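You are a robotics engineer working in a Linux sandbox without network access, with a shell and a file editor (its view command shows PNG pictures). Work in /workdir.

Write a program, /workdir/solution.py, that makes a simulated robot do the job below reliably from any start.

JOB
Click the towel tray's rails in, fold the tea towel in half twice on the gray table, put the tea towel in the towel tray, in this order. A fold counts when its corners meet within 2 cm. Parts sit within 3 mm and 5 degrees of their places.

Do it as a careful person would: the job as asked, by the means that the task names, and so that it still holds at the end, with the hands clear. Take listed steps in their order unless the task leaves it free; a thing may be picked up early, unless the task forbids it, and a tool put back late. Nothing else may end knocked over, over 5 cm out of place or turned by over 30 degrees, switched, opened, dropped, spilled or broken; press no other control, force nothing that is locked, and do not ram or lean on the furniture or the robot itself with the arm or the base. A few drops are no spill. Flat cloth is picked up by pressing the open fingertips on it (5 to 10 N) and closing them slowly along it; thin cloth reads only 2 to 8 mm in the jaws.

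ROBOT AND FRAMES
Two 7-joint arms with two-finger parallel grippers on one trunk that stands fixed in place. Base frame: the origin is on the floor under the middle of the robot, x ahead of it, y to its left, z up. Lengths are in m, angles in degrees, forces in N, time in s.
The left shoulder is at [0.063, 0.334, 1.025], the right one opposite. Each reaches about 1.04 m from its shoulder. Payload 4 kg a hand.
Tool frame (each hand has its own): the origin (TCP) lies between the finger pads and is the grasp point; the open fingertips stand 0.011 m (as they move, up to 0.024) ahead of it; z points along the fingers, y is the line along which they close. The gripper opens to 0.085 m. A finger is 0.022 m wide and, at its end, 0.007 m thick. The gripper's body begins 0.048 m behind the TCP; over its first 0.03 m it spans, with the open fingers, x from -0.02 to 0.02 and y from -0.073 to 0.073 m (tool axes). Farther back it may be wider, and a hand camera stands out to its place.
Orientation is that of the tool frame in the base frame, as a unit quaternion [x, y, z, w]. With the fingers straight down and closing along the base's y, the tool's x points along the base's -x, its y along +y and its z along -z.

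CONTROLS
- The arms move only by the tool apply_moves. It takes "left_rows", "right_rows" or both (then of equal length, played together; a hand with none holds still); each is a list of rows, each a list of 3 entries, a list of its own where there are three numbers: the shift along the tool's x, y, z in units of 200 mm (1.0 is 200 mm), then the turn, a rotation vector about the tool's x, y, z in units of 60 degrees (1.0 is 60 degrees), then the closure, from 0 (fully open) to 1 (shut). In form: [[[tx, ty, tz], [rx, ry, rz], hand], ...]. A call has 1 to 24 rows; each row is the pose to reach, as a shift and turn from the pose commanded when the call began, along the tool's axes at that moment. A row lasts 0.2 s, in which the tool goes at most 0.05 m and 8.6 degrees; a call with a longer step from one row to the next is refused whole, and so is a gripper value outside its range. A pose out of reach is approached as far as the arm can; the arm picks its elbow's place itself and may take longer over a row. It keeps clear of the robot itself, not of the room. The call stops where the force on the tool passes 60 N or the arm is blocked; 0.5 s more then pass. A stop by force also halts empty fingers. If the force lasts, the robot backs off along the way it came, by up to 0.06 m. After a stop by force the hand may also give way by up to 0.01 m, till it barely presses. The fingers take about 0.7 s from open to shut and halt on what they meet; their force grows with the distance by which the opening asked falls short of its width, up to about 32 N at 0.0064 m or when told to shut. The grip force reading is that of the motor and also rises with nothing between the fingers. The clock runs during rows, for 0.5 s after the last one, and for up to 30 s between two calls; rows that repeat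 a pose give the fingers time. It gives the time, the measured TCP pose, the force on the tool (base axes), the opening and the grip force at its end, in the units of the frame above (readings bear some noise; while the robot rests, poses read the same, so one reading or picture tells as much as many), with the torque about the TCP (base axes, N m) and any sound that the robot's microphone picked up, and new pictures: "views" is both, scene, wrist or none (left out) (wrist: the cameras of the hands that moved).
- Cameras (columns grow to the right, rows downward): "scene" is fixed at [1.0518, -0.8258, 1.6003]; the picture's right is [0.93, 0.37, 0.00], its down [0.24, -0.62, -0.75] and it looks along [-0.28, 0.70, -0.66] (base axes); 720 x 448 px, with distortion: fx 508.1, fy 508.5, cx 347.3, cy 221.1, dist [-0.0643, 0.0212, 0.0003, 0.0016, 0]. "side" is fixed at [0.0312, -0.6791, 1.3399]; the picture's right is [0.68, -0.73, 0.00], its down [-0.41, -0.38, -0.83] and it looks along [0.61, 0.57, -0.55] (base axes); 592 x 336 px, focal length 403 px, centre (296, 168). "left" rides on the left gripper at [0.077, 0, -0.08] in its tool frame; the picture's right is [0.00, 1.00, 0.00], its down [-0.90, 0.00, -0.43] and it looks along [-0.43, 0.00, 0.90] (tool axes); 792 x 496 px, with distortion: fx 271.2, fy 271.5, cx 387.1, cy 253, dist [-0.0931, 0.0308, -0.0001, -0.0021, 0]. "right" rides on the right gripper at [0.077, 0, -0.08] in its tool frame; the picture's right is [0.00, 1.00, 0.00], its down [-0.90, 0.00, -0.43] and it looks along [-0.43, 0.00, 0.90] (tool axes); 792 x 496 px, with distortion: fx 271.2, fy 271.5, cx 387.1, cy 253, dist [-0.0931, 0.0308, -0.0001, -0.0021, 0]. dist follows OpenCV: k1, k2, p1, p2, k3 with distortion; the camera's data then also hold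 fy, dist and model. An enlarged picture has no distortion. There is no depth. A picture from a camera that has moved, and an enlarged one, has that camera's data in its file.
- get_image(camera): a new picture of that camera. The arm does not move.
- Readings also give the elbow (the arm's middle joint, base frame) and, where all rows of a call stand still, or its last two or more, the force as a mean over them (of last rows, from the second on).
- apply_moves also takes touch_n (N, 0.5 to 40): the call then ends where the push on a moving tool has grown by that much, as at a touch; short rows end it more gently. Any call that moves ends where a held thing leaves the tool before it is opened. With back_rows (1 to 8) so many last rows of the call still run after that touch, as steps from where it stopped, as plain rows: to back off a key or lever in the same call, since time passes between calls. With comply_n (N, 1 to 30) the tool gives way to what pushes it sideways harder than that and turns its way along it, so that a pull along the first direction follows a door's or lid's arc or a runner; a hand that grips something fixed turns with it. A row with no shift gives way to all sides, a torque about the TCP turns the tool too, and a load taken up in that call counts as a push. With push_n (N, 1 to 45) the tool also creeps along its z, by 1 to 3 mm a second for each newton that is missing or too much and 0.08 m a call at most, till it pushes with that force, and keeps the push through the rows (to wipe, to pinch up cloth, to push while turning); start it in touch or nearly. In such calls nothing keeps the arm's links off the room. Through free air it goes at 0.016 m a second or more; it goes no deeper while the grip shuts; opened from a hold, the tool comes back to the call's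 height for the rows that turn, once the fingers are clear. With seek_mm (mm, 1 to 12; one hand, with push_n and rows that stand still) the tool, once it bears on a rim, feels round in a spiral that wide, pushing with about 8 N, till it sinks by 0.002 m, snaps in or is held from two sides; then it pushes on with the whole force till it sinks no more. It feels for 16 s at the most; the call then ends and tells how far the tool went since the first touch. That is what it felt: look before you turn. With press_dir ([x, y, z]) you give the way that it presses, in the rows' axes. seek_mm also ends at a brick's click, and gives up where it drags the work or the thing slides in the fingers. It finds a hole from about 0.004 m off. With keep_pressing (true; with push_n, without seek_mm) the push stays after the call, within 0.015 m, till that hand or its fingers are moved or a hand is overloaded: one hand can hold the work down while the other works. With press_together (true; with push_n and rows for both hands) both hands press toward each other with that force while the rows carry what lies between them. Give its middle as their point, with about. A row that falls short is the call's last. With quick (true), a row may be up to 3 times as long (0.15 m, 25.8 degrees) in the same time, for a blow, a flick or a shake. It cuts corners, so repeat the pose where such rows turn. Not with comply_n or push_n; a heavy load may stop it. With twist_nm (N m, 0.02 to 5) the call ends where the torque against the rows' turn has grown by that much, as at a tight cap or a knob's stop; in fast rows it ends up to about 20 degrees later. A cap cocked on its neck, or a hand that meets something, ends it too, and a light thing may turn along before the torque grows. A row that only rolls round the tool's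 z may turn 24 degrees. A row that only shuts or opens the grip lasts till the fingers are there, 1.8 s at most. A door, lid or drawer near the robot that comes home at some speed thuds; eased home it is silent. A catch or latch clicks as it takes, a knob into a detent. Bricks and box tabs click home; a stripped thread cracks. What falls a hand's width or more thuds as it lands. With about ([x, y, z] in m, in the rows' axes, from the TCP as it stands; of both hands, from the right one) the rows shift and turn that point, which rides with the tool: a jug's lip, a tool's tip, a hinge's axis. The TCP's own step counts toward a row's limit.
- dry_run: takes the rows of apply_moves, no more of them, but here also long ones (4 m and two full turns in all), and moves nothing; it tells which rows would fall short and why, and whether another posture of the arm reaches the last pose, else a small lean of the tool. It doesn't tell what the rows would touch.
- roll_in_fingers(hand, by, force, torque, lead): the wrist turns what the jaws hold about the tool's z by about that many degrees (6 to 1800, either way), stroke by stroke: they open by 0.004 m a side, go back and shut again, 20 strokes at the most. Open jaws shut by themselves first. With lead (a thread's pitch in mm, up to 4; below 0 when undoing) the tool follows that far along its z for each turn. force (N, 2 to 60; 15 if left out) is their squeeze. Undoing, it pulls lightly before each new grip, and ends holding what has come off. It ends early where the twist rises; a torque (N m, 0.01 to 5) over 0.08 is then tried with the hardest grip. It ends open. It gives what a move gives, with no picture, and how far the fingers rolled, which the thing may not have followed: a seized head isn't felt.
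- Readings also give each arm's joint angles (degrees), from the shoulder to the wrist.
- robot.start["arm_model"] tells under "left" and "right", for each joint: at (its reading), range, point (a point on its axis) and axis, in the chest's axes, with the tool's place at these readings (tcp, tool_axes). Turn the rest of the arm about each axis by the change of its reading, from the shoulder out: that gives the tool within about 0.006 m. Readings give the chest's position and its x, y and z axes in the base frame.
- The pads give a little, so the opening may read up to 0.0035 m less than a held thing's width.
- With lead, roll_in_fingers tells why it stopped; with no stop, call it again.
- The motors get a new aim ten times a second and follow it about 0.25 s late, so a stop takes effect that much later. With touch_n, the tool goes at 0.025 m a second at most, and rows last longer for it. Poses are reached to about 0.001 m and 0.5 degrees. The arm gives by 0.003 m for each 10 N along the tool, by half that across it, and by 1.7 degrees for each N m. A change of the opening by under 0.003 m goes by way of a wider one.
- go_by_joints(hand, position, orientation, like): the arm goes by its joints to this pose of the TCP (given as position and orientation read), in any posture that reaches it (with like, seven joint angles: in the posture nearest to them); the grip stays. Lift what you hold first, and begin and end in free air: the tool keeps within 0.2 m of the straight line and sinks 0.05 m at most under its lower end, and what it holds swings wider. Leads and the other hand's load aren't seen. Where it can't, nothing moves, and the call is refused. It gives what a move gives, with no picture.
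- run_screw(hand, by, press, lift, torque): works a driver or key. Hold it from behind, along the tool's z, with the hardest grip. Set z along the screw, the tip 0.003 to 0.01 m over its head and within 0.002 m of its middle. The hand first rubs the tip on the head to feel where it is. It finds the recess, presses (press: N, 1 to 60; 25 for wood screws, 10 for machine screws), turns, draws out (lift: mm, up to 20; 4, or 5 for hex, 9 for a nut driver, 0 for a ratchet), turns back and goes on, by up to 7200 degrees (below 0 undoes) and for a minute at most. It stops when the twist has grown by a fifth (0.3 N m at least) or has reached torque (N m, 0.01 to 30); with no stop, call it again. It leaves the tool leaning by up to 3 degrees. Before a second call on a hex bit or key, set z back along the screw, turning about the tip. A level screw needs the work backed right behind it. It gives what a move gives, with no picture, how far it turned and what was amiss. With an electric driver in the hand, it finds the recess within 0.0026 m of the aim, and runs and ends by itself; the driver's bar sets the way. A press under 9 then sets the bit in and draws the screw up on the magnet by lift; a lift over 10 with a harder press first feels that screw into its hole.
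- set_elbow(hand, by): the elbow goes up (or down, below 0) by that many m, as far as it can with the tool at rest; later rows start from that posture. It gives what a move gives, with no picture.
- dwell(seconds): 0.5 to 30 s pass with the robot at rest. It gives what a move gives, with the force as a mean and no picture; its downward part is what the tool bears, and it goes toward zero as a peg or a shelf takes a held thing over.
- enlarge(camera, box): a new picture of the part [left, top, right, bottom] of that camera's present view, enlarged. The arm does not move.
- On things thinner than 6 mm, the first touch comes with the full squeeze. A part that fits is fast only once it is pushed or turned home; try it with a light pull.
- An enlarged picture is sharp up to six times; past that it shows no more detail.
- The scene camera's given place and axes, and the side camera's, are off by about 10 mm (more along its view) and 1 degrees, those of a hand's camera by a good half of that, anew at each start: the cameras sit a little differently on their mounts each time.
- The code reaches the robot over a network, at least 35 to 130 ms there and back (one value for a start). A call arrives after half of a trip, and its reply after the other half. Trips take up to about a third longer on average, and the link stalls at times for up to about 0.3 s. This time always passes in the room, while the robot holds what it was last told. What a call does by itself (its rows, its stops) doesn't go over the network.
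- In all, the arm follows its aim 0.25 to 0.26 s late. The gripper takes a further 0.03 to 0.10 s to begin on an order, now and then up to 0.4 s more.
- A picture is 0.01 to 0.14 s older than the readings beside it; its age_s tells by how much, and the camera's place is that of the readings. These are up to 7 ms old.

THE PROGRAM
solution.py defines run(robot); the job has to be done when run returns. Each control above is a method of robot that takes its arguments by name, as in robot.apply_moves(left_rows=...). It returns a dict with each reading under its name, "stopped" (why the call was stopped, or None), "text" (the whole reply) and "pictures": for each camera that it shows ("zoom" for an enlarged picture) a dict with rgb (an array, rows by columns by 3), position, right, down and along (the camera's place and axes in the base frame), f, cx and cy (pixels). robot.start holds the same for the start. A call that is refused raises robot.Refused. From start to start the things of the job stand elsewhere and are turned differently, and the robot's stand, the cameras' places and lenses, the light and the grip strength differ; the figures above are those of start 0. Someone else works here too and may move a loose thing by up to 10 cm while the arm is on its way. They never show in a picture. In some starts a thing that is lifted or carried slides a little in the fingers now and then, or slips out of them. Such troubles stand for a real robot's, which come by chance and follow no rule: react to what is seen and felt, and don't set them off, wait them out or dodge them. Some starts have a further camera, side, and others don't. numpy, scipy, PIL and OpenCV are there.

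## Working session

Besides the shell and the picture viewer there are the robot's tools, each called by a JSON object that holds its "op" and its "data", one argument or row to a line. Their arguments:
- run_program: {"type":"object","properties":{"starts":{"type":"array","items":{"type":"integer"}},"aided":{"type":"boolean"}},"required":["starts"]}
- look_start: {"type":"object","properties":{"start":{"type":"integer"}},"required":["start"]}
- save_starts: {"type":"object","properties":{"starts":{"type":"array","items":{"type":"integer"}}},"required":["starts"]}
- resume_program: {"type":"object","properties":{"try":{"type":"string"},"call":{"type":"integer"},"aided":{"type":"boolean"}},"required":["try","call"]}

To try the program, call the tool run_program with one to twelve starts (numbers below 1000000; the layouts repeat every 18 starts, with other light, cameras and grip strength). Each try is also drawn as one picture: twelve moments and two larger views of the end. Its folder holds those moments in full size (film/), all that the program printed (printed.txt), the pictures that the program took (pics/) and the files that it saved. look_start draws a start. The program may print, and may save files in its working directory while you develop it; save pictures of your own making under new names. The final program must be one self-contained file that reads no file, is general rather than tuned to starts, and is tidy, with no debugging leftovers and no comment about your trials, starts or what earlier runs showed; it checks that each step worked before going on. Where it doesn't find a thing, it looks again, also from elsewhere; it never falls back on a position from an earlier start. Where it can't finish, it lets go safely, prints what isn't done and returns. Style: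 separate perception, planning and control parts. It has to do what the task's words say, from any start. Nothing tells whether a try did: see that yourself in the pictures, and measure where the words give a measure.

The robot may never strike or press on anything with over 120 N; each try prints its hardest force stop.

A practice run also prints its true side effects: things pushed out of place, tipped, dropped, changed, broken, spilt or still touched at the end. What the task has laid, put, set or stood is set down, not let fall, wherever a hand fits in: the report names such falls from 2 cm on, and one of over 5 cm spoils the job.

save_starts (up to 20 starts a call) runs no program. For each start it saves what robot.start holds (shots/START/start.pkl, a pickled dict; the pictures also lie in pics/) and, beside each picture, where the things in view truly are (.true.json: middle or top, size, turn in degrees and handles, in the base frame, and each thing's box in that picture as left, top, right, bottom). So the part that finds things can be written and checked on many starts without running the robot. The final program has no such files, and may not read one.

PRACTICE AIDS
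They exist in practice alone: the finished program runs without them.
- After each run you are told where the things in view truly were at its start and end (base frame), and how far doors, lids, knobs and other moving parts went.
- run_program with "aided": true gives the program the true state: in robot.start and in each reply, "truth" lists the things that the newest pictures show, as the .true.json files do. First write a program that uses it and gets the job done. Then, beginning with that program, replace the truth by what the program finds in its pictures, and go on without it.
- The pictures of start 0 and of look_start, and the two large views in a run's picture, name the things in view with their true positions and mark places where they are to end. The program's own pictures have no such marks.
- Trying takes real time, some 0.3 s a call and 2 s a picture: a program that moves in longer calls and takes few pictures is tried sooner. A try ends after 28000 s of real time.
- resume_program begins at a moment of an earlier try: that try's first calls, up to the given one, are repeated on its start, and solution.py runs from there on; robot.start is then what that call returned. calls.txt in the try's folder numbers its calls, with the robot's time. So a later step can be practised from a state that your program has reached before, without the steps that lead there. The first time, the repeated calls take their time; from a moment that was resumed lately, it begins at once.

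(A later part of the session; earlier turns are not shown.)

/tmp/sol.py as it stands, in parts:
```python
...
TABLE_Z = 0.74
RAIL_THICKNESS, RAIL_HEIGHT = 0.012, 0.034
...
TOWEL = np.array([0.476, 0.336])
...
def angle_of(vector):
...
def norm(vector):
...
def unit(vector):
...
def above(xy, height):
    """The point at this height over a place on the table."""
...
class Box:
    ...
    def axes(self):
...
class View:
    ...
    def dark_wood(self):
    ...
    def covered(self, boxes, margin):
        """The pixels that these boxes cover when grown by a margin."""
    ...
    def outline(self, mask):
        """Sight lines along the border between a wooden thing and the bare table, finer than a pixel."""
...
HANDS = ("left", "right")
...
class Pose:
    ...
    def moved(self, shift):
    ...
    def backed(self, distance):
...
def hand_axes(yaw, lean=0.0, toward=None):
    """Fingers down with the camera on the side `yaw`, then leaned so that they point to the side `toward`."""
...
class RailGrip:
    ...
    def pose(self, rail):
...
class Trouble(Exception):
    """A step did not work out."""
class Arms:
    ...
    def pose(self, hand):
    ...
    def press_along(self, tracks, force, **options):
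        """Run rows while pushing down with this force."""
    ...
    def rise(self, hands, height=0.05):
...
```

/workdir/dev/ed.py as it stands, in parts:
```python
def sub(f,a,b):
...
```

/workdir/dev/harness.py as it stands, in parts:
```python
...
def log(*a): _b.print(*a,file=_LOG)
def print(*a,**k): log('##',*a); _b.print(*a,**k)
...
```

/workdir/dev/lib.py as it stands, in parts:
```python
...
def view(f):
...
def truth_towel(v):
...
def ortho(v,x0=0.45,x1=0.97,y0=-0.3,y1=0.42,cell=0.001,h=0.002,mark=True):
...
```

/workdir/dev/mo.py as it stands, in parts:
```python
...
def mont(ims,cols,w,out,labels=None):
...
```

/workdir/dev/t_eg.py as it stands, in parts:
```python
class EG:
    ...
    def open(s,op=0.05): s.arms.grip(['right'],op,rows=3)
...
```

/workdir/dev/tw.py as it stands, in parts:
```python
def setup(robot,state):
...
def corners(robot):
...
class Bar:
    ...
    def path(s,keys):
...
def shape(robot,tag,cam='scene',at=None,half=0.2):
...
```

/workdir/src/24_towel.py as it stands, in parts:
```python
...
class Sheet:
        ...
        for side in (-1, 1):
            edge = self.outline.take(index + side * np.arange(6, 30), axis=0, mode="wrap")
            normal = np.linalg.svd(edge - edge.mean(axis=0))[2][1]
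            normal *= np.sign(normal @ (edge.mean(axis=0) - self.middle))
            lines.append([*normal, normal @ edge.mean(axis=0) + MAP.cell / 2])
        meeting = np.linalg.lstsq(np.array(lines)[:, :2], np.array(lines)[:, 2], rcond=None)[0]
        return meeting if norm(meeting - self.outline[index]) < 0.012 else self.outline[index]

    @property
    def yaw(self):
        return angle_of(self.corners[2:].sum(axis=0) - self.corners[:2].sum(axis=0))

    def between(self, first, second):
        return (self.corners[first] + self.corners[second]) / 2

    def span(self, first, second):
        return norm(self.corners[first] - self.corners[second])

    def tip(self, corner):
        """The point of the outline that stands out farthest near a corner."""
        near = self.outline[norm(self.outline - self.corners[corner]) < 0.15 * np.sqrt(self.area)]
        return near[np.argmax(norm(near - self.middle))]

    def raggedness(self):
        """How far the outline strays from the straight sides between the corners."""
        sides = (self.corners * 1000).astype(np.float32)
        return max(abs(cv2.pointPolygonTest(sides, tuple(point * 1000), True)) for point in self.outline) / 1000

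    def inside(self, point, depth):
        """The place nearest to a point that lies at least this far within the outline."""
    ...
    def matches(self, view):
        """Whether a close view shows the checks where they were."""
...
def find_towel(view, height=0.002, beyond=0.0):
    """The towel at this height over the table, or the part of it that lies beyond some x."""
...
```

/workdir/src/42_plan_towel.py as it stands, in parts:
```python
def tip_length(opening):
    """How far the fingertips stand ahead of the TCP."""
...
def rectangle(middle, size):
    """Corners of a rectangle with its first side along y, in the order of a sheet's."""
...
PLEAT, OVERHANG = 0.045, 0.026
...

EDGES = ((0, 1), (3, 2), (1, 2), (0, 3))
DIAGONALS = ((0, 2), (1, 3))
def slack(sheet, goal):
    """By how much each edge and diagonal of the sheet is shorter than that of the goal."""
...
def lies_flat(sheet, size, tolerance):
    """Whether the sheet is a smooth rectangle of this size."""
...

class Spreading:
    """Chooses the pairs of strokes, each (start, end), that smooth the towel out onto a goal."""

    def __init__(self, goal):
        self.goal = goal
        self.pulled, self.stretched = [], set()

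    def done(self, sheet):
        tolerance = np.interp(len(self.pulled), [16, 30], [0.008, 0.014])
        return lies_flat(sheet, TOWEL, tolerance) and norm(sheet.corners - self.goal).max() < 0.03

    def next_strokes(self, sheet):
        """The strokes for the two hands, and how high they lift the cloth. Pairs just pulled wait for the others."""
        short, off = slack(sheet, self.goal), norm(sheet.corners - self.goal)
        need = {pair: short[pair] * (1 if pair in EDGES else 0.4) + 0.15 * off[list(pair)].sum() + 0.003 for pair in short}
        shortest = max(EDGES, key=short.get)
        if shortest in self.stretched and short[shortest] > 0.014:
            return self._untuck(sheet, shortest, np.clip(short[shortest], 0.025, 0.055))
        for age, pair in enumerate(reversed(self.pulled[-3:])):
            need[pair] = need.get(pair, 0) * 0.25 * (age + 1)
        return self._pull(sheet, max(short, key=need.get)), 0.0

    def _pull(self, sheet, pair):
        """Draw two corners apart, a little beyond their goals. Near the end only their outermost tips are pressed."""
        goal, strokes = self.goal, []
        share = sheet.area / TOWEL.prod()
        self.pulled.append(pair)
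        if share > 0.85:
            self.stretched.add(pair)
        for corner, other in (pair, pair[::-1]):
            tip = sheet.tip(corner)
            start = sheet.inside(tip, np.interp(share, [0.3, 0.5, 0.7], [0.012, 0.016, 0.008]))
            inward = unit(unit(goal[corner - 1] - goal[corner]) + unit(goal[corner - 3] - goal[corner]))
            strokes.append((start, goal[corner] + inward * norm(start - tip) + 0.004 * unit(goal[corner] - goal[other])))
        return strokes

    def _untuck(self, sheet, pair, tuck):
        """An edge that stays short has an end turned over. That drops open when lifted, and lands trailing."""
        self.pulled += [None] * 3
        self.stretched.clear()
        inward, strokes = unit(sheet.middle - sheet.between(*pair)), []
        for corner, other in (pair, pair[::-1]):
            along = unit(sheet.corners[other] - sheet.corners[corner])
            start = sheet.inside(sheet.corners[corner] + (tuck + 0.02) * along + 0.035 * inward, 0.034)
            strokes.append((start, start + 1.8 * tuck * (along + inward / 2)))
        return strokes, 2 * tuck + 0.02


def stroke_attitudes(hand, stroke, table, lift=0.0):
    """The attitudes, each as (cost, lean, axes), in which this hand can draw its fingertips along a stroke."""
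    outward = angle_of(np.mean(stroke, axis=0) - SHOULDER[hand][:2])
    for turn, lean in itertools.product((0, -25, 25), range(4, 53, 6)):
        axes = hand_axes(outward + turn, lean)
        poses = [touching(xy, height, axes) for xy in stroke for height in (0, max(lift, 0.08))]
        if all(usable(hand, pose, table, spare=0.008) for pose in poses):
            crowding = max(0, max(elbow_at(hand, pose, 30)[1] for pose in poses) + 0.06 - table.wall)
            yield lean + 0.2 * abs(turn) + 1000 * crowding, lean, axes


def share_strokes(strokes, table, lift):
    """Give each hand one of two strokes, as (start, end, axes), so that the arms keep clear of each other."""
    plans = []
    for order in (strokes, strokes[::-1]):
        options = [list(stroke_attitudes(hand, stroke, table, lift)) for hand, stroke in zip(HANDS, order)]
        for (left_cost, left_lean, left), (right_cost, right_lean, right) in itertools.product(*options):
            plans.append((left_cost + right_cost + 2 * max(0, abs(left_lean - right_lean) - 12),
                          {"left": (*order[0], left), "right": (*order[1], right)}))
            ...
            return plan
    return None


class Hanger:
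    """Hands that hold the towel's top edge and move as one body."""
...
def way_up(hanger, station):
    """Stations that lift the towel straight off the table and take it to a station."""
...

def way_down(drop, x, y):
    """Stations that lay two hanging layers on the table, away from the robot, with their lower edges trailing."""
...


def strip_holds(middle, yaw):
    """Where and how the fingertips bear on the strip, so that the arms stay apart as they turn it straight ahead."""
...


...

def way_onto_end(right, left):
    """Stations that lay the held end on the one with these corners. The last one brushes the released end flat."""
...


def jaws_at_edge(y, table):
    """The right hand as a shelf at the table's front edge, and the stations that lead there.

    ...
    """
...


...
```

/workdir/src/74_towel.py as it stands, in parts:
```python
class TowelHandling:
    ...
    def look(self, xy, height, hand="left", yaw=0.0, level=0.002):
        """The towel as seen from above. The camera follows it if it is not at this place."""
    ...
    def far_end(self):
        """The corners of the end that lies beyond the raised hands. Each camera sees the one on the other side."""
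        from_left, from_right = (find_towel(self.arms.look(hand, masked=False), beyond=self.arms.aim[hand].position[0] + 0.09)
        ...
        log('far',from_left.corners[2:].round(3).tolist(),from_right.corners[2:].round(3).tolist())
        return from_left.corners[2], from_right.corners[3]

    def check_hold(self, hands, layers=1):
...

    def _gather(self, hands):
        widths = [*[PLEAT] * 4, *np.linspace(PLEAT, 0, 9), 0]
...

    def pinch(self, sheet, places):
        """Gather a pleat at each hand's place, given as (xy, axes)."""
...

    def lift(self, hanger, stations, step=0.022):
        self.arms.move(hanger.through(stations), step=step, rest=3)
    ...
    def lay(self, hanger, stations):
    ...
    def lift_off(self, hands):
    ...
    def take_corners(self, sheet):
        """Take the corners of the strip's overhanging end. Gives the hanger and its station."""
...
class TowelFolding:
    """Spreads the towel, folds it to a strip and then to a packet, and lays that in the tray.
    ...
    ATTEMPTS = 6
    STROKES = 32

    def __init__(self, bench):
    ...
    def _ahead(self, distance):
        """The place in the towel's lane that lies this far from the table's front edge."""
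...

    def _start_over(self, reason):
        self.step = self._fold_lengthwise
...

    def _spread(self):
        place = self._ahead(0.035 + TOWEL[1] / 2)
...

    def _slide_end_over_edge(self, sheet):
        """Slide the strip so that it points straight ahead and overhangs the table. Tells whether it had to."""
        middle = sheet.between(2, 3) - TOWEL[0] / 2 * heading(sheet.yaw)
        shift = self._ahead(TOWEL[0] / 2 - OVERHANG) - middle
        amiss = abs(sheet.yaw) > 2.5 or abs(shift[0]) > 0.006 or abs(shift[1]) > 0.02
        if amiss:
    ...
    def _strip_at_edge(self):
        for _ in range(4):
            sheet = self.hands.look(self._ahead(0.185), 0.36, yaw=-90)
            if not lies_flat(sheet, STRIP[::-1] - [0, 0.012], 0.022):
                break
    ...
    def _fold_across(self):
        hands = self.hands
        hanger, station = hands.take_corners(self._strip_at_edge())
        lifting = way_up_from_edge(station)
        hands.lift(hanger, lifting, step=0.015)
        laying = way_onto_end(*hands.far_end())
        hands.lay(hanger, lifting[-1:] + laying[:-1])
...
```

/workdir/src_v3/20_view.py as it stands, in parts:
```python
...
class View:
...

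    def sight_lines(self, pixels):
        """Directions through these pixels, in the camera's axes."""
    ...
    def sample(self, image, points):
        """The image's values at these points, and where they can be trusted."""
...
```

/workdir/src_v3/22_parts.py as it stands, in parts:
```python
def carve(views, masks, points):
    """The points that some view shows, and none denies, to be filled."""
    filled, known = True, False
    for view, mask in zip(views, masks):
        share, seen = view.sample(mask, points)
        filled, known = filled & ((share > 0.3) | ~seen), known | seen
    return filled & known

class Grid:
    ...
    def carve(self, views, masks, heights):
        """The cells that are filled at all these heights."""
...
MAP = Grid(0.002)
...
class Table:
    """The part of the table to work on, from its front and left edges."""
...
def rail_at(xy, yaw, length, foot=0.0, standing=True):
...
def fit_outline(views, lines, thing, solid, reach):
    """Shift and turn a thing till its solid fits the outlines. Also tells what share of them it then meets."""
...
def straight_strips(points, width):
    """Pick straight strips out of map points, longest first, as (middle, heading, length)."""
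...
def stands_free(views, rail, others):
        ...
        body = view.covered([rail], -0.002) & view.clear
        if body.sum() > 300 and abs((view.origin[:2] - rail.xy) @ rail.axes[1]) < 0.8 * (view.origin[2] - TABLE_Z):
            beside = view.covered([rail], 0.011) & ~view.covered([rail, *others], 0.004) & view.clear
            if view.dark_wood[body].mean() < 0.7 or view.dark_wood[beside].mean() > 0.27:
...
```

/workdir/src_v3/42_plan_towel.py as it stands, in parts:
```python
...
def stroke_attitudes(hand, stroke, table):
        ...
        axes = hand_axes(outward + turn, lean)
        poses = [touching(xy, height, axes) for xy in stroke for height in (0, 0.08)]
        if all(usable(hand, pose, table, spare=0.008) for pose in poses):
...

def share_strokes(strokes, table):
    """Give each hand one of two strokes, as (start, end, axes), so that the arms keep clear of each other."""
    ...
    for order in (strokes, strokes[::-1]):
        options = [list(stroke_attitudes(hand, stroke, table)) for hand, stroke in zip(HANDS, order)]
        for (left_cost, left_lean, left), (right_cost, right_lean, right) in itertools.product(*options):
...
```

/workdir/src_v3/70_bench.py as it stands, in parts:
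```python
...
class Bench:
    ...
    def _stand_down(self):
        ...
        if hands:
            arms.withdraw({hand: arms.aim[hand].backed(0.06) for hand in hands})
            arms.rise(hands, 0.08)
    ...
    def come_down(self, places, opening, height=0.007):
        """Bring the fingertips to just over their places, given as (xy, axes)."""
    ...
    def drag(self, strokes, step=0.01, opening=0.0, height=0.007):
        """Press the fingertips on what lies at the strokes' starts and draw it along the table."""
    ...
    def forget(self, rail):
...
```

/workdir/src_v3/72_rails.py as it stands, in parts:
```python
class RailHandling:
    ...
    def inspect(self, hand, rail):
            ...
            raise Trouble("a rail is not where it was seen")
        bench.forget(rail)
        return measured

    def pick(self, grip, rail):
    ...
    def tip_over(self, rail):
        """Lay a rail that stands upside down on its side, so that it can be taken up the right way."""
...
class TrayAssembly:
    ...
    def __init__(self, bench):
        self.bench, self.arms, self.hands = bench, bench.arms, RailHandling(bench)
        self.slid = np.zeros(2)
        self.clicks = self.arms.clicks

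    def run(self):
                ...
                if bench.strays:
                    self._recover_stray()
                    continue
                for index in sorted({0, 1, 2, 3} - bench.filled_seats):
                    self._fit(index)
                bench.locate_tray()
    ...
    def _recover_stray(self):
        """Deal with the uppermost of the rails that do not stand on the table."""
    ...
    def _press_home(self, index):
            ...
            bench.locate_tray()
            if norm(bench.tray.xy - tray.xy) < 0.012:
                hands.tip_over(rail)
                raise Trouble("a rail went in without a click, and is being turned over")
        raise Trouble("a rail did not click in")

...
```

```bash
cd /workdir && sed -n '441,449p' runs/078_start38/log.txt | grep get_image | cut -c1-20; python - <<'EOF'
import sys; sys.path.insert(0,'/workdir/dev')
from lib import *
fs=[f for f in sorted(glob.glob('/workdir/runs/078_start38/p4[23]?_*.pkl')) if 425<=int(f.split('/p')[-1][:3])<=437]
vs=[view(f) for f in fs]
r=rail_at((0.590,0.0005),90,0.28)
ims=[]
for v in vs:
    body=v.covered([r],-0.002)&v.clear; beside=v.covered([r],0.011)&~v.covered([r],0.004)&v.clear
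    print(body.sum(), v.dark_wood[body].mean() if body.any() else 0, v.dark_wood[beside].mean() if beside.any() else 0)
    im=v.p['rgb'][:,:,::-1].copy(); im[v.dark_wood^ndimage.binary_erosion(v.dark_wood)]=(0,0,255); ims.append(im)
lines=[v.outline(v.dark_wood)[::2] for v in vs]; masks=[ndimage.binary_dilation(v.dark_wood) for v in vs]
for s in straight_strips(MAP.xy[MAP.carve(vs,masks,[0.010,0.032])&Table(0.496,0.408).area],RAIL_THICKNESS): print(s,fit_outline(vs,lines,rail_at(*s),lambda b:[b],0.009)[1])
mo.mont(ims,3,560,'/workdir/v/m.png',[f[-14:] for f in fs])
EOF
grep -n "def fit_outline" -A28 src/22_parts.py
```

```text
430 get_image left 
432 get_image left 
434 get_image left 
436 get_image left 
1144 0.5384615384615384 0.0
1781 0.9348680516563729 0.0
3366 1.0 0.0
2456 0.9987785016286646 0.0
1693 1.0 0.0
3039 0.9976966107272129 0.0
(array([0.68 , 0.407]), np.float64(-5.5), 0.28) 0.994824016563147
(array([0.591, 0.059]), np.float64(89.5), 0.2) 0.9819967266775778
(array([ 0.756, -0.444]), np.float64(-89.5), 0.2) 0.5709219858156028
(array([ 0.448, -0.431]), np.float64(88.5), 0.2) 0.7244094488188977
133:def fit_outline(views, lines, thing, solid, reach):
134-    """Shift and turn a thing till its solid fits the outlines. Also tells what share of them it then meets."""
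135-    lines = [found[np.abs(view.misses(found, solid(thing))) < reach] for view, found in zip(views, lines)]
136-    if sum(map(len, lines)) < 40:
137-        return thing, 0.0
138-
139-    def misses(step):
140-        boxes = solid(thing.shifted(step[:3] * [1e-3, 1e-3, 1]))
141-        return np.concatenate([view.misses(found, boxes) * 1e3 - step[3] for view, found in zip(views, lines)])
142-
143-    step = np.zeros(4)
144-    for loss, scale in (("soft_l1", 3.0), ("cauchy", 1.0)):
145-        step = least_squares(lambda s: np.append(misses(s), s * [0.05, 0.05, 0.05, 3]), step,
146-                             loss=loss, f_scale=scale, max_nfev=40).x
147-    return thing.shifted(step[:3] * [1e-3, 1e-3, 1]), np.mean(np.abs(misses(step)) < 1.5)
148-
149-
150-def measure_tray(view, rough, railed):
151-    """The tray's exact place, and how well it fits. Once all rails are in, they hide the board's edges."""
152-    mask, solid = (view.light_wood | view.dark_wood, railed_tray_solid) if railed else (view.light_wood, tray_solid)
153-    return fit_outline([view], [view.outline(mask)], rough, solid, 0.03)
154-
155-
156-def find_mount_error(views, tray, tray_known):
157-    """How a hand's camera sits on its mount, from several views of the tray; with the tray and the misfit."""
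158-    lines = [view.outline(view.light_wood)[::4] for view in views]
159-    lines = [found[np.abs(view.misses(found, tray_solid(tray))) < 0.03] for view, found in zip(views, lines)]
160-    units = np.array([1e-3, 1e-3, 1e-3, 1, 1, 1, 1e-3, 1e-3, 1])
161-    trust = np.array([0.06] * 3 + [0.6] * 3 + [5.0 if tray_known else 0.001] * 3 + [2.0])
```

View /workdir/v/m.png

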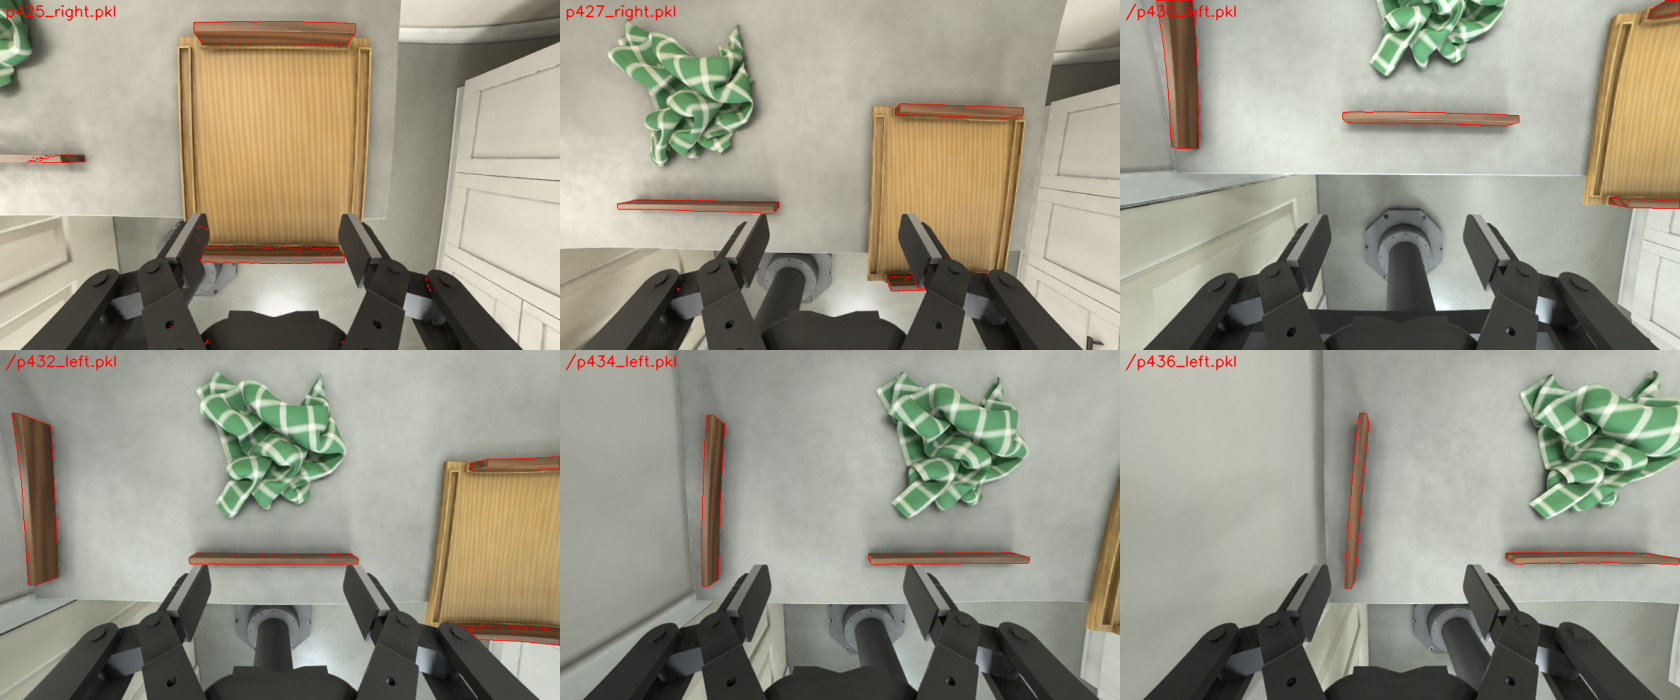

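```bash
cd /workdir && PYTHONPATH=dev python3 - <<'EOF'
from ed import *
# rails
sub('22_parts.py','''        share, seen = view.sample(mask, points)
        filled, known =''','''        share, seen = view.sample(mask, points)
        seen &= view.slant(points) < GLARE_SLANT
        filled, known =''')
sub('22_parts.py','''def carve(views, masks, points):
    """The points that some view shows, and none denies, to be filled."""''','''GLARE_SLANT = 1.2


def carve(views, masks, points):
    """The points that some view shows, and none denies, to be filled. Flat sight lines may glare, and do not count."""''')
sub('22_parts.py','''        if body.sum() > 300 and abs((view.origin[:2] - rail.xy) @ rail.axes[1]) < 0.8 * (view.origin[2] - TABLE_Z):
''','''        if body.sum() > 300 and view.slant(rail.centre) < GLARE_SLANT \\
                and abs((view.origin[:2] - rail.xy) @ rail.axes[1]) < 0.8 * (view.origin[2] - TABLE_Z):
''')
sub('20_view.py','''    def sight_lines(self, pixels):''','''    def slant(self, points):
        """How far these points lie to the side of the camera, for each metre below it."""
        return norm(points[..., :2] - self.origin[:2]) / (self.origin[2] - points[..., 2])

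    def sight_lines(self, pixels):''')
sub('72_rails.py','''                    self._recover_stray()
                    continue
''','''                    self._recover_stray()
                    if len(bench.rails + bench.fitted) < 4:
                        continue
''')
sub('72_rails.py','''        self.slid = np.zeros(2)
''','''        self.slid = np.zeros(2)
        self.doubtful_lengths = set()
''')
sub('72_rails.py','''        bench.forget(rail)
        for index, seat''','''        bench.forget(rail)
        self.doubtful_lengths.add(rail.length)
        for index, seat''')
sub('72_rails.py','''            if norm(bench.tray.xy - tray.xy) < 0.012:
                hands.tip_over(rail)
                raise Trouble("a rail went in without a click, and is being turned over")
''','''            if norm(bench.tray.xy - tray.xy) < 0.012 and rail.length in self.doubtful_lengths:
                hands.tip_over(rail)
                raise Trouble("a rail went in without a click, and is being turned over")
            self.doubtful_lengths.add(rail.length)
''')
# towel planning
between('42_plan_towel.py','class Spreading:','def stroke_attitudes','''class Spreading:
    """Chooses the pairs of strokes, each (start, end), that smooth the towel out onto a goal."""

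    def __init__(self, goal, first_pair=None):
        self.goal, self.first_pair = goal, first_pair
        self.pulled, self.stretched = [], set()

    def done(self, sheet, tolerance):
        return lies_flat(sheet, TOWEL, tolerance) and norm(sheet.corners - self.goal).max() < 0.03

    def stuck(self, sheet):
        """Whether more strokes are of no use. An edge that stays short when pulled has an end turned over."""
        short = slack(sheet, self.goal)
        shortest = max(EDGES, key=short.get)
        return len(self.pulled) > 7 or (shortest in self.stretched and short[shortest] > 0.016)

    def next_strokes(self, sheet):
        """Pull the two corners that need it most. Pairs just pulled wait for the others."""
        short, off = slack(sheet, self.goal), norm(sheet.corners - self.goal)
        need = {pair: short[pair] * (1 if pair in EDGES else 0.4) + 0.15 * off[list(pair)].sum() + 0.003 for pair in short}
        for age, pair in enumerate(reversed(self.pulled[-3:])):
            need[pair] *= 0.25 * (age + 1)
        return self._pull(sheet, self.first_pair if self.first_pair and not self.pulled else max(need, key=need.get))

    def _pull(self, sheet, pair):
        """Draw two corners apart, a little beyond their goals."""
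        goal, strokes = self.goal, []
        self.pulled.append(pair)
        if sheet.area > 0.8 * TOWEL.prod():
            self.stretched.add(pair)
        for corner, other in (pair, pair[::-1]):
            start = sheet.inside(sheet.corners[corner], 0.016 if sheet.area > 0.4 * TOWEL.prod() else 0.012)
            inward = unit(unit(goal[corner - 1] - goal[corner]) + unit(goal[corner - 3] - goal[corner]))
            end = goal[corner] + inward * norm(start - sheet.corners[corner]) + 0.004 * unit(goal[corner] - goal[other])
            strokes.append((start, end))
        return strokes


''')
sub('42_plan_towel.py','table, lift=0.0):','table):')
sub('42_plan_towel.py','(0, max(lift, 0.08))','(0, 0.08)')
sub('42_plan_towel.py','def share_strokes(strokes, table, lift):','def share_strokes(strokes, table):')
sub('42_plan_towel.py','table, lift)) for','table)) for')
between('24_towel.py','    def tip(self','    def raggedness','''    @property
    def near_end(self):
        """The x of the outline's near side, whatever its corners do."""
        middle = self.outline[np.abs(self.outline[:, 1] - self.between(0, 1)[1]) < 0.35 * self.span(0, 1)]
        return np.median(middle[middle[:, 0] < self.middle[0], 0])

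''')
between('42_plan_towel.py','def way_down(','def strip_holds','''def way_back_over_edge(edge, y):
    """Stations that lay the hanging towel down toward the robot, till its held edge is off the table."""
    drop = TOWEL[1] - PLEAT
    return [(edge + ahead, y, height, 90, 0)
            for ahead, height in ((drop + 0.055, drop + 0.025), (drop - 0.025, drop - 0.025), (0.015, 0.015), (-0.012, 0.012))]


def way_ahead_over_edge(edge, y):
    """Stations that draw two hanging layers onto the table. Its edge wipes their corners flat."""
    drop = (TOWEL[1] - PLEAT) / 2 + 0.01
    return [(edge + ahead, y, height, 90, 0)
            for ahead, height in ((-0.055, drop + 0.015), (-0.055, drop - 0.06), (0.05, drop - 0.06), (drop + 0.05, 0.008))]


''')
between('42_plan_towel.py','def way_onto_end(','def jaws_at_edge','''def way_onto_end(x, y, bite):
    """Stations that lay the end that reaches this far into the jaws on the other one. The last one brushes it flat."""
    return [(x - bite + ahead, y, height, 90, 0) for ahead, height in ((-0.09, 0.08), (-0.011, 0.025), (0.035, 0.025))]


''')
sub('42_plan_towel.py','''EDGES = ((0, 1)''','''def strip_lane(tray, table):
    """The y at which the strip is folded. The left elbow then needs room from the wall and what is fixed to it."""
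    return np.clip(table.wall - 0.56, tray.xy[1] + 0.36, tray.xy[1] + 0.39)


EDGES = ((0, 1)''')
# towel control
between('74_towel.py','    def _gather(self','    def lift(self','''    def pinch(self, sheet, left, right):
        """Gather a pleat that runs through two places, one for each hand. Gives the hanger."""
        arms, line = self.arms, unit(left - right)
        camera_side = -line if norm(left - right) > 0.3 else line
        self.bench.come_down({"left": (left, hand_axes(angle_of(camera_side))),
                              "right": (right, hand_axes(angle_of(-camera_side)))}, PLEAT, 0.006)
        if not all(sheet.matches(arms.look(hand)) for hand in HANDS):
            raise Trouble("the towel has moved")
        widths = [*[PLEAT] * 4, *np.linspace(PLEAT, 0, 9), 0]
        arms.press_along({hand: [(arms.aim[hand].backed(tip_length(width) - tip_length(PLEAT)), width) for width in widths]
                          for hand in HANDS}, 6)
        self.check_hold(HANDS, 2)
        ease = 0.0015 * np.append(line, 0)
        return Hanger({"left": arms.pose("left").moved(-ease), "right": arms.pose("right").moved(ease)},
                      above((left + right) / 2, 0.002), angle_of(line))

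    def stroke(self, strokes):
        plan = share_strokes(strokes, self.bench.table)
        if plan:
            self.bench.drag(plan, 0.012)

''')
between('74_towel.py','    def _spread(self','    def _slide_end_over_edge','''    def _shake_out(self, sheet):
        """Hang the towel from its near corners and let those go over the table's edge. What is turned over drops open."""
        hands = self.hands
        hanger = hands.pinch(None, *(sheet.inside(corner + [0.03, 0], 0.024) for corner in sheet.corners[:2]))
        laying = way_back_over_edge(*self._ahead(0))
        hands.lift(hanger, way_up(hanger, laying[0]))
        hands.lay(hanger, laying)
        self.arms.rise(HANDS)

    def _spread(self):
        place = self._ahead(0.035 + TOWEL[1] / 2)
        for shaken, tolerance in enumerate(self.FLATNESS):
            spreading = Spreading(rectangle(place, TOWEL), FAR_EDGE if shaken else None)
            while True:
                sheet = self.hands.look(place + [0.01, 0], 0.43)
                if spreading.done(sheet, tolerance):
                    return sheet
                if spreading.stuck(sheet):
                    break
                self.hands.stroke(spreading.next_strokes(sheet))
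                log('pull',spreading.pulled[-1])
            log('pull sweep')
            self._shake_out(sheet)
        raise Trouble("the towel would not lie flat")

    def _fold_lengthwise(self):
        hands, sheet = self.hands, self._spread()
        left, right = sheet.between(0, 3), sheet.between(1, 2)
        inset = 0.014 * unit(left - right)
        hanger = hands.pinch(sheet, left - inset, right + inset)
        laying = way_ahead_over_edge(*self._ahead(0))
        hands.lift(hanger, way_up(hanger, laying[0]))
        hands.lay(hanger, laying)
        self.step = self._turn_strip
        hands.lift_off(HANDS)

''')
sub('74_towel.py','''    def pinch(self, sheet, left, right):
        """Gather a pleat that runs through two places, one for each hand. Gives the hanger."""''','''    def pinch(self, left, right, flat_sheet=None):
        """Gather a pleat that runs through two places, one for each hand. Gives the hanger."""''')
sub('74_towel.py','if not all(sheet.matches(arms','if flat_sheet and not all(flat_sheet.matches(arms')
sub('74_towel.py','hands.pinch(None, *(','hands.pinch(*(')
sub('74_towel.py','hands.pinch(sheet, left - inset, right + inset)','hands.pinch(left - inset, right + inset, sheet)')
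sub('74_towel.py','    STROKES = 32\n','    FLATNESS = (0.008, 0.009, 0.011, 0.013)\n')
sub('42_plan_towel.py','EDGES = ((0, 1), (3, 2), (1, 2), (0, 3))','FAR_EDGE = (3, 2)\nEDGES = ((0, 1), FAR_EDGE, (1, 2), (0, 3))')
sub('74_towel.py','shift = self._ahead(TOWEL[0] / 2 - OVERHANG) - middle','shift = self._strip_place() - middle')
sub('74_towel.py','abs(shift[1]) > 0.02','abs(shift[1]) > 0.012')
sub('74_towel.py','''    def _start_over(self, reason):''','''    def _strip_place(self):
        table = self.bench.table
        return np.array([table.front - OVERHANG + TOWEL[0] / 2, strip_lane(self.bench.tray, table)])

    def _start_over(self, reason):''')
sub('74_towel.py','self.hands.look(self._ahead(0.185), 0.36, yaw=-90)','self.hands.look(self._strip_place() - [0.027, 0], 0.36, yaw=-90)')
sub('74_towel.py','STRIP[::-1] - [0, 0.012], 0.022','STRIP[::-1] - [0, 0.006], 0.03')
sub('74_towel.py','''        hands = self.hands
        hanger, station = hands.take_corners(self._strip_at_edge())''','''        hands, sheet = self.hands, self._strip_at_edge()
        hanger, station = hands.take_corners(sheet)''')
sub('74_towel.py','laying = way_onto_end(*hands.far_end())','''laying = way_onto_end(*hands.far_end(), np.clip(station[0] - sheet.near_end, 0.002, 0.015))
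        log('far bite',round(station[0]-sheet.near_end,4),laying[1])''')
sub('74_towel.py','''        """The corners of the end that lies beyond the raised hands. Each camera sees the one on the other side."""''','''        """Where the strip ends beyond the raised hands. Each camera sees the corner on the other side.

        The x is that of the open side, on the left, since the folded side stands up a little.
        """''')
sub('74_towel.py','''        return from_left.corners[2], from_right.corners[3]''','''        return ((from_left.corners[3, 0] + from_right.corners[3, 0]) / 2,
                (from_left.corners[2, 1] + from_right.corners[3, 1]) / 2)''')
sub('70_bench.py','arms.aim[hand].backed(0.06)','arms.aim[hand].backed(0.045)')
EOF
python - <<'EOF'
import sys; sys.path.insert(0,'/workdir/dev')
from lib import *
for r,n in ((37,314),(38,1007),(39,385),(40,1299),(42,763),(44,489),(52,418),(53,479)):
    v=view(f'/workdir/runs/078_start{r}/p{n}_left.pkl'); s=find_towel(v); print(r,round(s.near_end,4),truth_towel(v)['own_corners'][1:3])
EOF
cat > dev/t_spread.py <<'EOF'
def run(robot):
    robot,arms,bench=setup(robot,STATE); bench.filled_seats={0,1,2,3}; t=TowelFolding(bench); t.ATTEMPTS=1
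    try: t.run()
    except Trouble as e: print(e)
EOF
./mkt 061_start9 < dev/t_spread.py
```

```text
37 0.476 [[0.476, 0.102, 0.734], [0.471, 0.098, 0.734]]
38 0.476 [[0.481, 0.103, 0.736], [0.475, 0.098, 0.735]]
39 0.474 [[0.477, 0.102, 0.736], [0.473, 0.1, 0.733]]
40 0.476 [[0.48, 0.157, 0.74], [0.477, 0.155, 0.74]]
42 0.474 [[0.475, 0.165, 0.738], [0.474, 0.156, 0.739]]
44 0.474 [[0.48, 0.102, 0.739], [0.474, 0.099, 0.739]]
52 0.476 [[0.478, 0.166, 0.738], [0.473, 0.163, 0.738]]
53 0.474 [[0.477, 0.154, 0.733], [0.469, 0.152, 0.731]]
```

{"op": "resume_program", "data": {
  "try": "061_start9",
  "call": 288,
  "aided": true
}}

```text
start 9: the program ran to its end; ended at 724 s after 65 calls; force stops 0; side effects: none; picture: runs/079_start9/film.png
truly, at the start (base frame, m): long rail middle [0.663, 0.345, 0.757], turned -95.0 degrees; long rail middle [0.735, 0.421, 0.757], turned -104.0 degrees; short rail middle [0.651, 0.189, 0.757], turned -161.0 degrees; short rail middle [0.766, -0.289, 0.757], turned 180.0 degrees; tea towel middle [0.777, 0.004, 0.758], its own corners [[0.686, 0.104, 0.741], [0.706, -0.051, 0.741], [0.901, -0.075, 0.742], [0.873, 0.133, 0.742]], 23% lying open; gray table top [0.845, -0.075, 0.74], turned -90.0 degrees; towel tray top [0.71, -0.45, 0.749], turned -90.0 degrees; towel tray middle [0.71, -0.45, 0.747], turned -90.0 degrees; door lever middle [0.339, 0.522, 1.021], turned to -0.0 degrees (shut 0.0, open 40.0)
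truly, at the end (base frame, m): long rail middle [0.705, -0.579, 0.766], turned 90.0 degrees; long rail middle [0.706, -0.329, 0.766], turned 90.0 degrees; short rail middle [0.855, -0.454, 0.766], turned 90.0 degrees; short rail middle [0.555, -0.453, 0.766], turned 90.0 degrees; tea towel middle [0.701, -0.073, 0.742], its own corners [[0.924, 0.04, 0.743], [0.473, -0.032, 0.724], [0.475, -0.032, 0.708], [0.922, 0.037, 0.741]], 50% lying open; gray table top [0.845, -0.075, 0.74], turned -90.0 degrees; towel tray top [0.705, -0.454, 0.749], turned -90.0 degrees; door lever middle [0.339, 0.522, 1.021], turned to -0.0 degrees (shut 0.0, open 40.0); towel tray middle [0.705, -0.454, 0.747], turned -90.0 degrees
truly, parts that move: door lever turns from 0 (shut) to 40 (open) degrees: -0 at the start, -0 to -0 on the way, -0 at the end
Towel: the strip does not lie straight; looking again.
it is not folded twice
```

```bash
cd /workdir; ./tws 079_start9; ./show 079_start9 4 440; tail -22 runs/079_start9/log.txt | grep -v "^sheet\|get_image" | cut -c1-330
```

```text
079_start9 m0.93 m0.91 
  01 s 32 12
  p40 f0 [0.475 0.478 0.34  0.338 0.584 0.585] rag 0.006 open 1.0 
  p56 f1 [0.468 0.479 0.172 0.172 0.51  0.497] rag 0.009 gap 12 
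  p64 f1 [0.172 0.17  0.451 0.463 0.474 0.502] rag 0.036 gap 16 
  ## Towel: the strip does not lie straight; looking again.  
48 t=681/170  L [0.4934,0.2435,0.9347] F[-0.4,-0.4,-0.7] g0.0025 J[4,25,-9,96,4,59,74] | R [0.4952,-0.2049,0.9357] F[-1.1,0.3,-0.5] g0.0022 J[21,25,8,95,-4,59,77] 
49 t=683/174  L [0.4438,0.2418,0.9306] F[-0.2,-1.3,0.2] g0.0025 J[4,19,-10,105,4,55,72] | R [0.4435,-0.2024,0.9326] F[0.2,-0.1,-0.2] g0.0022 J[24,20,7,104,-3,55,74] 
50 t=688/191  L [0.6765,0.2462,0.7838] F[0.0,-0.7,-0.9] g0.0025 J[4,57,-7,62,7,60,78] | R [0.675,-0.2043,0.7821] F[-0.3,0.2,0.0] g0.0022 J[14,57,7,62,-7,60,82] 
51 t=689/195  L [0.7019,0.245,0.7692] F[-0.7,-1.4,0.9] g0.0025 J[4,62,-7,55,7,63,78] | R [0.7026,-0.2057,0.7688] F[0.8,-0.3,1.5] g0.0022 J[13,62,7,53,-7,64,82] 
52 t=692/202  L [0.7015,0.2452,0.7691] F[-0.5,-0.1,0.1] g0.028 J[4,62,-7,55,7,63,78] | R [0.7025,-0.2053,0.7691] F[0.1,0.0,0.1] g0.0283 J[13,62,7,54,-7,63,82] 
53 t=693/205  L [0.7183,0.245,0.829] F[0.2,0.0,-0.2] g0.028 J[4,60,-7,46,6,73,79] | R [0.7167,-0.2058,0.8275] F[-0.4,-0.7,-0.6] g0.0283 J[13,61,7,46,-6,73,82] 
54 t=694/206 {'by': 0.2} L [0.7182,0.2453,0.8287] F[0.2,0.0,-0.6] g0.028 J[4,60,-7,46,6,73,79] ['left hand out of reach, approached as far as the arm can: row 1']
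55 t=698/208  L [0.574,0.0221,0.9807] F[-0.2,-0.1,-0.8] g0.0853 J[38,40,14,59,-7,77,-26] | R [0.5786,-0.4171,1.0385] F[0.4,-0.6,0.1] g0.0849 J[10,15,29,97,-19,46,27] 
57 t=703/212  L [0.6325,0.1698,0.8276] F[0.4,-0.5,-0.6] g0.0 J[49,55,39,76,-4,53,-83] | R [0.6404,-0.1567,0.8248] F[0.5,-0.3,-0.7] g0.0 J[17,57,13,57,-21,75,43] 
58 t=704/214  L [0.6317,0.1698,0.7723] F[0.1,0.0,0.0] g0.0 J[48,60,37,78,-5,47,-84] | R [0.64,-0.1581,0.7687] F[-0.1,-0.2,0.1] g0.0 J[16,61,12,59,-21,69,44] 
59 t=706/219 {'push_n': 5.5} L [0.6343,0.1709,0.7677] F[-1.0,0.1,5.3] g0.0 J[48,61,37,77,-5,47,-84] | R [0.6395,-0.1583,0.7661] F[0.9,0.3,6.0] g0.0 J[16,61,11,60,-21,68,44] 
60 t=711/237 {'push_n': 5.5} L [0.8022,0.0408,0.7678] F[-0.3,1.2,3.0] g0.0 J[32,68,15,48,2,41,-37] | R [0.5378,-0.155,0.7662] F[1.9,-0.6,3.6] g0.0 J[25,45,18,99,-39,38,10] 
61 t=714/247 {'push_n': 5.5} L [0.8518,-0.0571,0.7677] F[-0.4,1.1,2.9] g0.0 J[27,86,2,5,0,59,-6] | R [0.5267,-0.1064,0.766] F[0.0,-1.2,4.8] g0.0 J[38,45,25,103,-48,32,-19] ['left hand out of reach, approached as far as the arm can: row 12 (row 12: joint 4 at its end (1 is at the shoulder); short by 0.007 m and 2.0 degrees)']
62 t=716/251  L [0.8374,-0.0505,0.8146] F[0.0,0.1,-0.3] g0.0 J[27,75,2,21,1,54,-6] | R [0.5265,-0.1064,0.8146] F[0.2,0.2,-0.5] g0.0 J[41,40,30,102,-42,38,-24] 
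63 t=720/253  L [0.6468,-0.0237,1.0164] F[-0.3,-0.5,-0.5] g0.0849 J[28,51,-9,32,8,88,56] | R [0.5818,-0.4196,1.038] F[-0.6,0.8,-0.1] g0.085 J[12,16,33,96,-22,47,30] 
## Towel: the strip does not lie straight; looking again.
65 t=724/256  L [0.5818,0.3274,1.0411] F[-0.6,0.4,0.6] g0.0849 J[8,13,9,97,-3,45,3] 
## it is not folded twice
```

View /workdir/v/m.png

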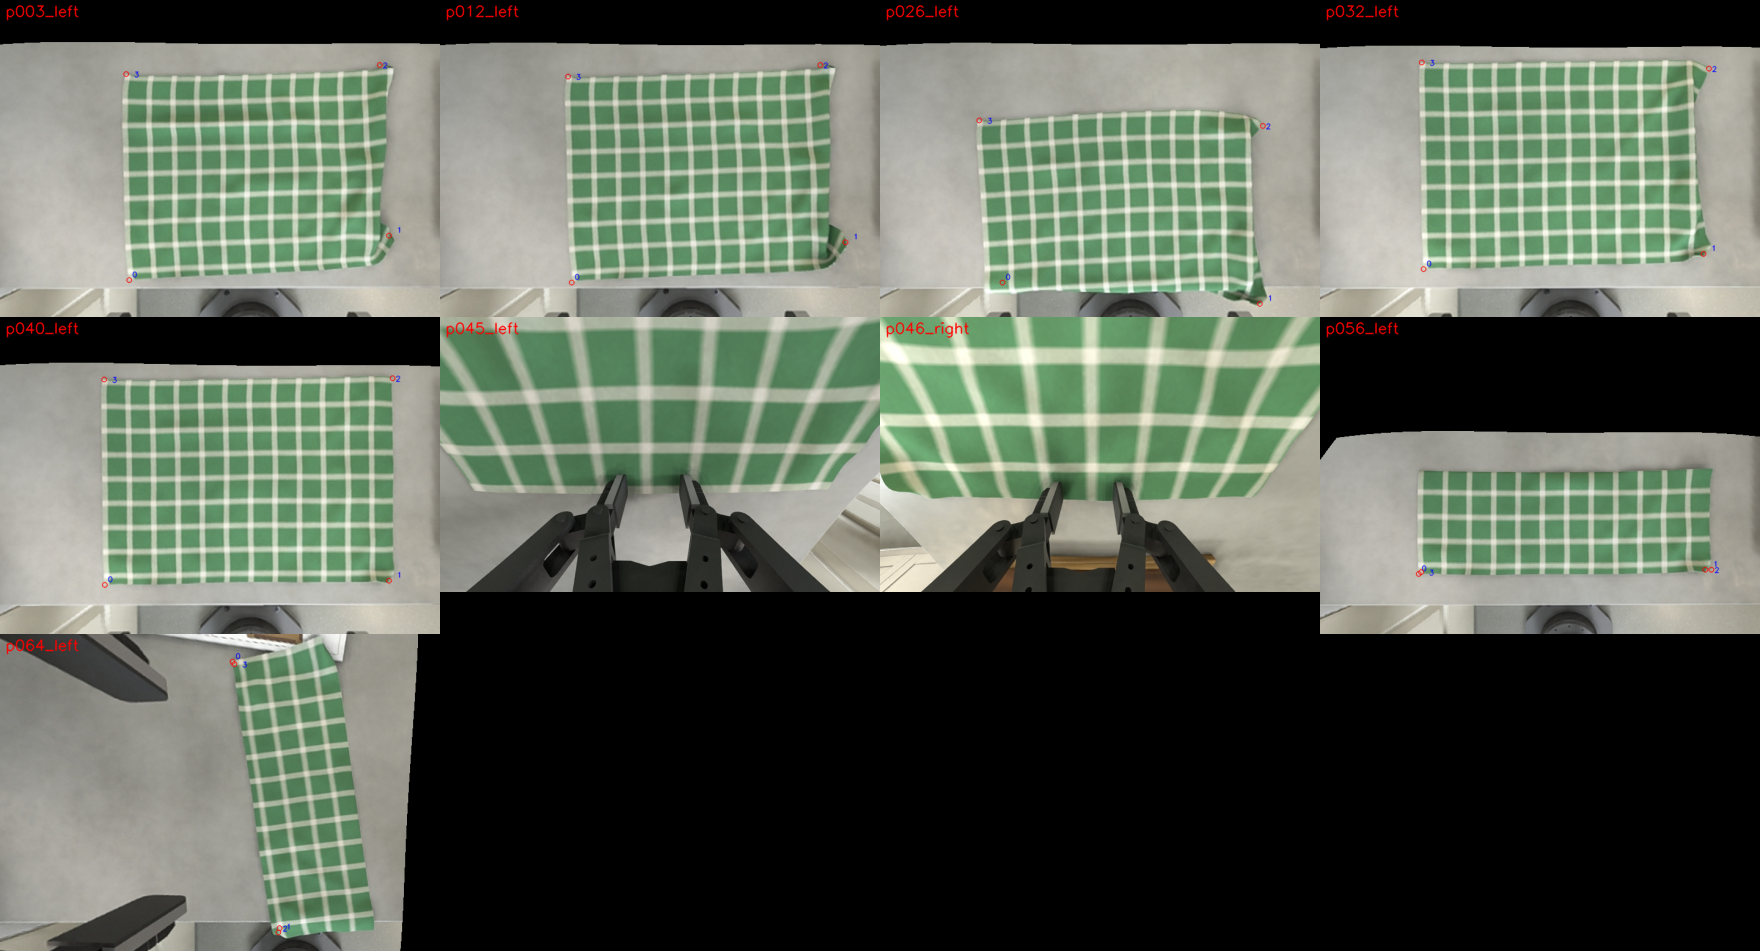

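```bash
cd /workdir && python - <<'EOF'
import sys; sys.path.insert(0,'/workdir/dev')
from lib import *
ims=[];names=[]
for r,n in (('078_start37',314),('078_start38',1007),('078_start39',385),('078_start40',1299),('078_start42',763),('078_start44',489),('078_start52',418),('078_start53',479),('079_start9',64)):
    v=view(f'/workdir/runs/{r}/p{n:03d}_left.pkl'); s=find_towel(v); y=s.middle[1]
    im=ortho(v,0.85,1.05,y-0.25,y+0.25,0.001)
    for p in s.outline: 
        u=(int((y+0.25-p[1])*1000),int((1.05-p[0])*1000)); cv2.circle(im,u,0,(0,0,255))
    for x in (0.9,0.95): cv2.line(im,(0,int((1.05-x)*1000)),(20,int((1.05-x)*1000)),(255,0,0))
    ims.append(im); names.append(r)
im=cv2.imread(sorted(glob.glob('/workdir/runs/079_start9/film/*'))[-1]); print(im.shape,sorted(glob.glob('/workdir/runs/079_start9/film/*'))[-3:])
mo.mont(ims,3,500,'/workdir/v/m.png',names)
a=cv2.imread('/workdir/v/m.png'); b=[cv2.imread(f) for f in sorted(glob.glob('/workdir/runs/079_start9/film/*'))[-2:]]
b=np.hstack([cv2.resize(x,(a.shape[1]//2,450)) for x in b]); cv2.imwrite('/workdir/v/m.png',np.vstack([a,b]))
EOF
```

```text
(400, 640, 3) ['/workdir/runs/079_start9/film/09_693s.png', '/workdir/runs/079_start9/film/10_724s.png', '/workdir/runs/079_start9/film/11_724s.png']
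```

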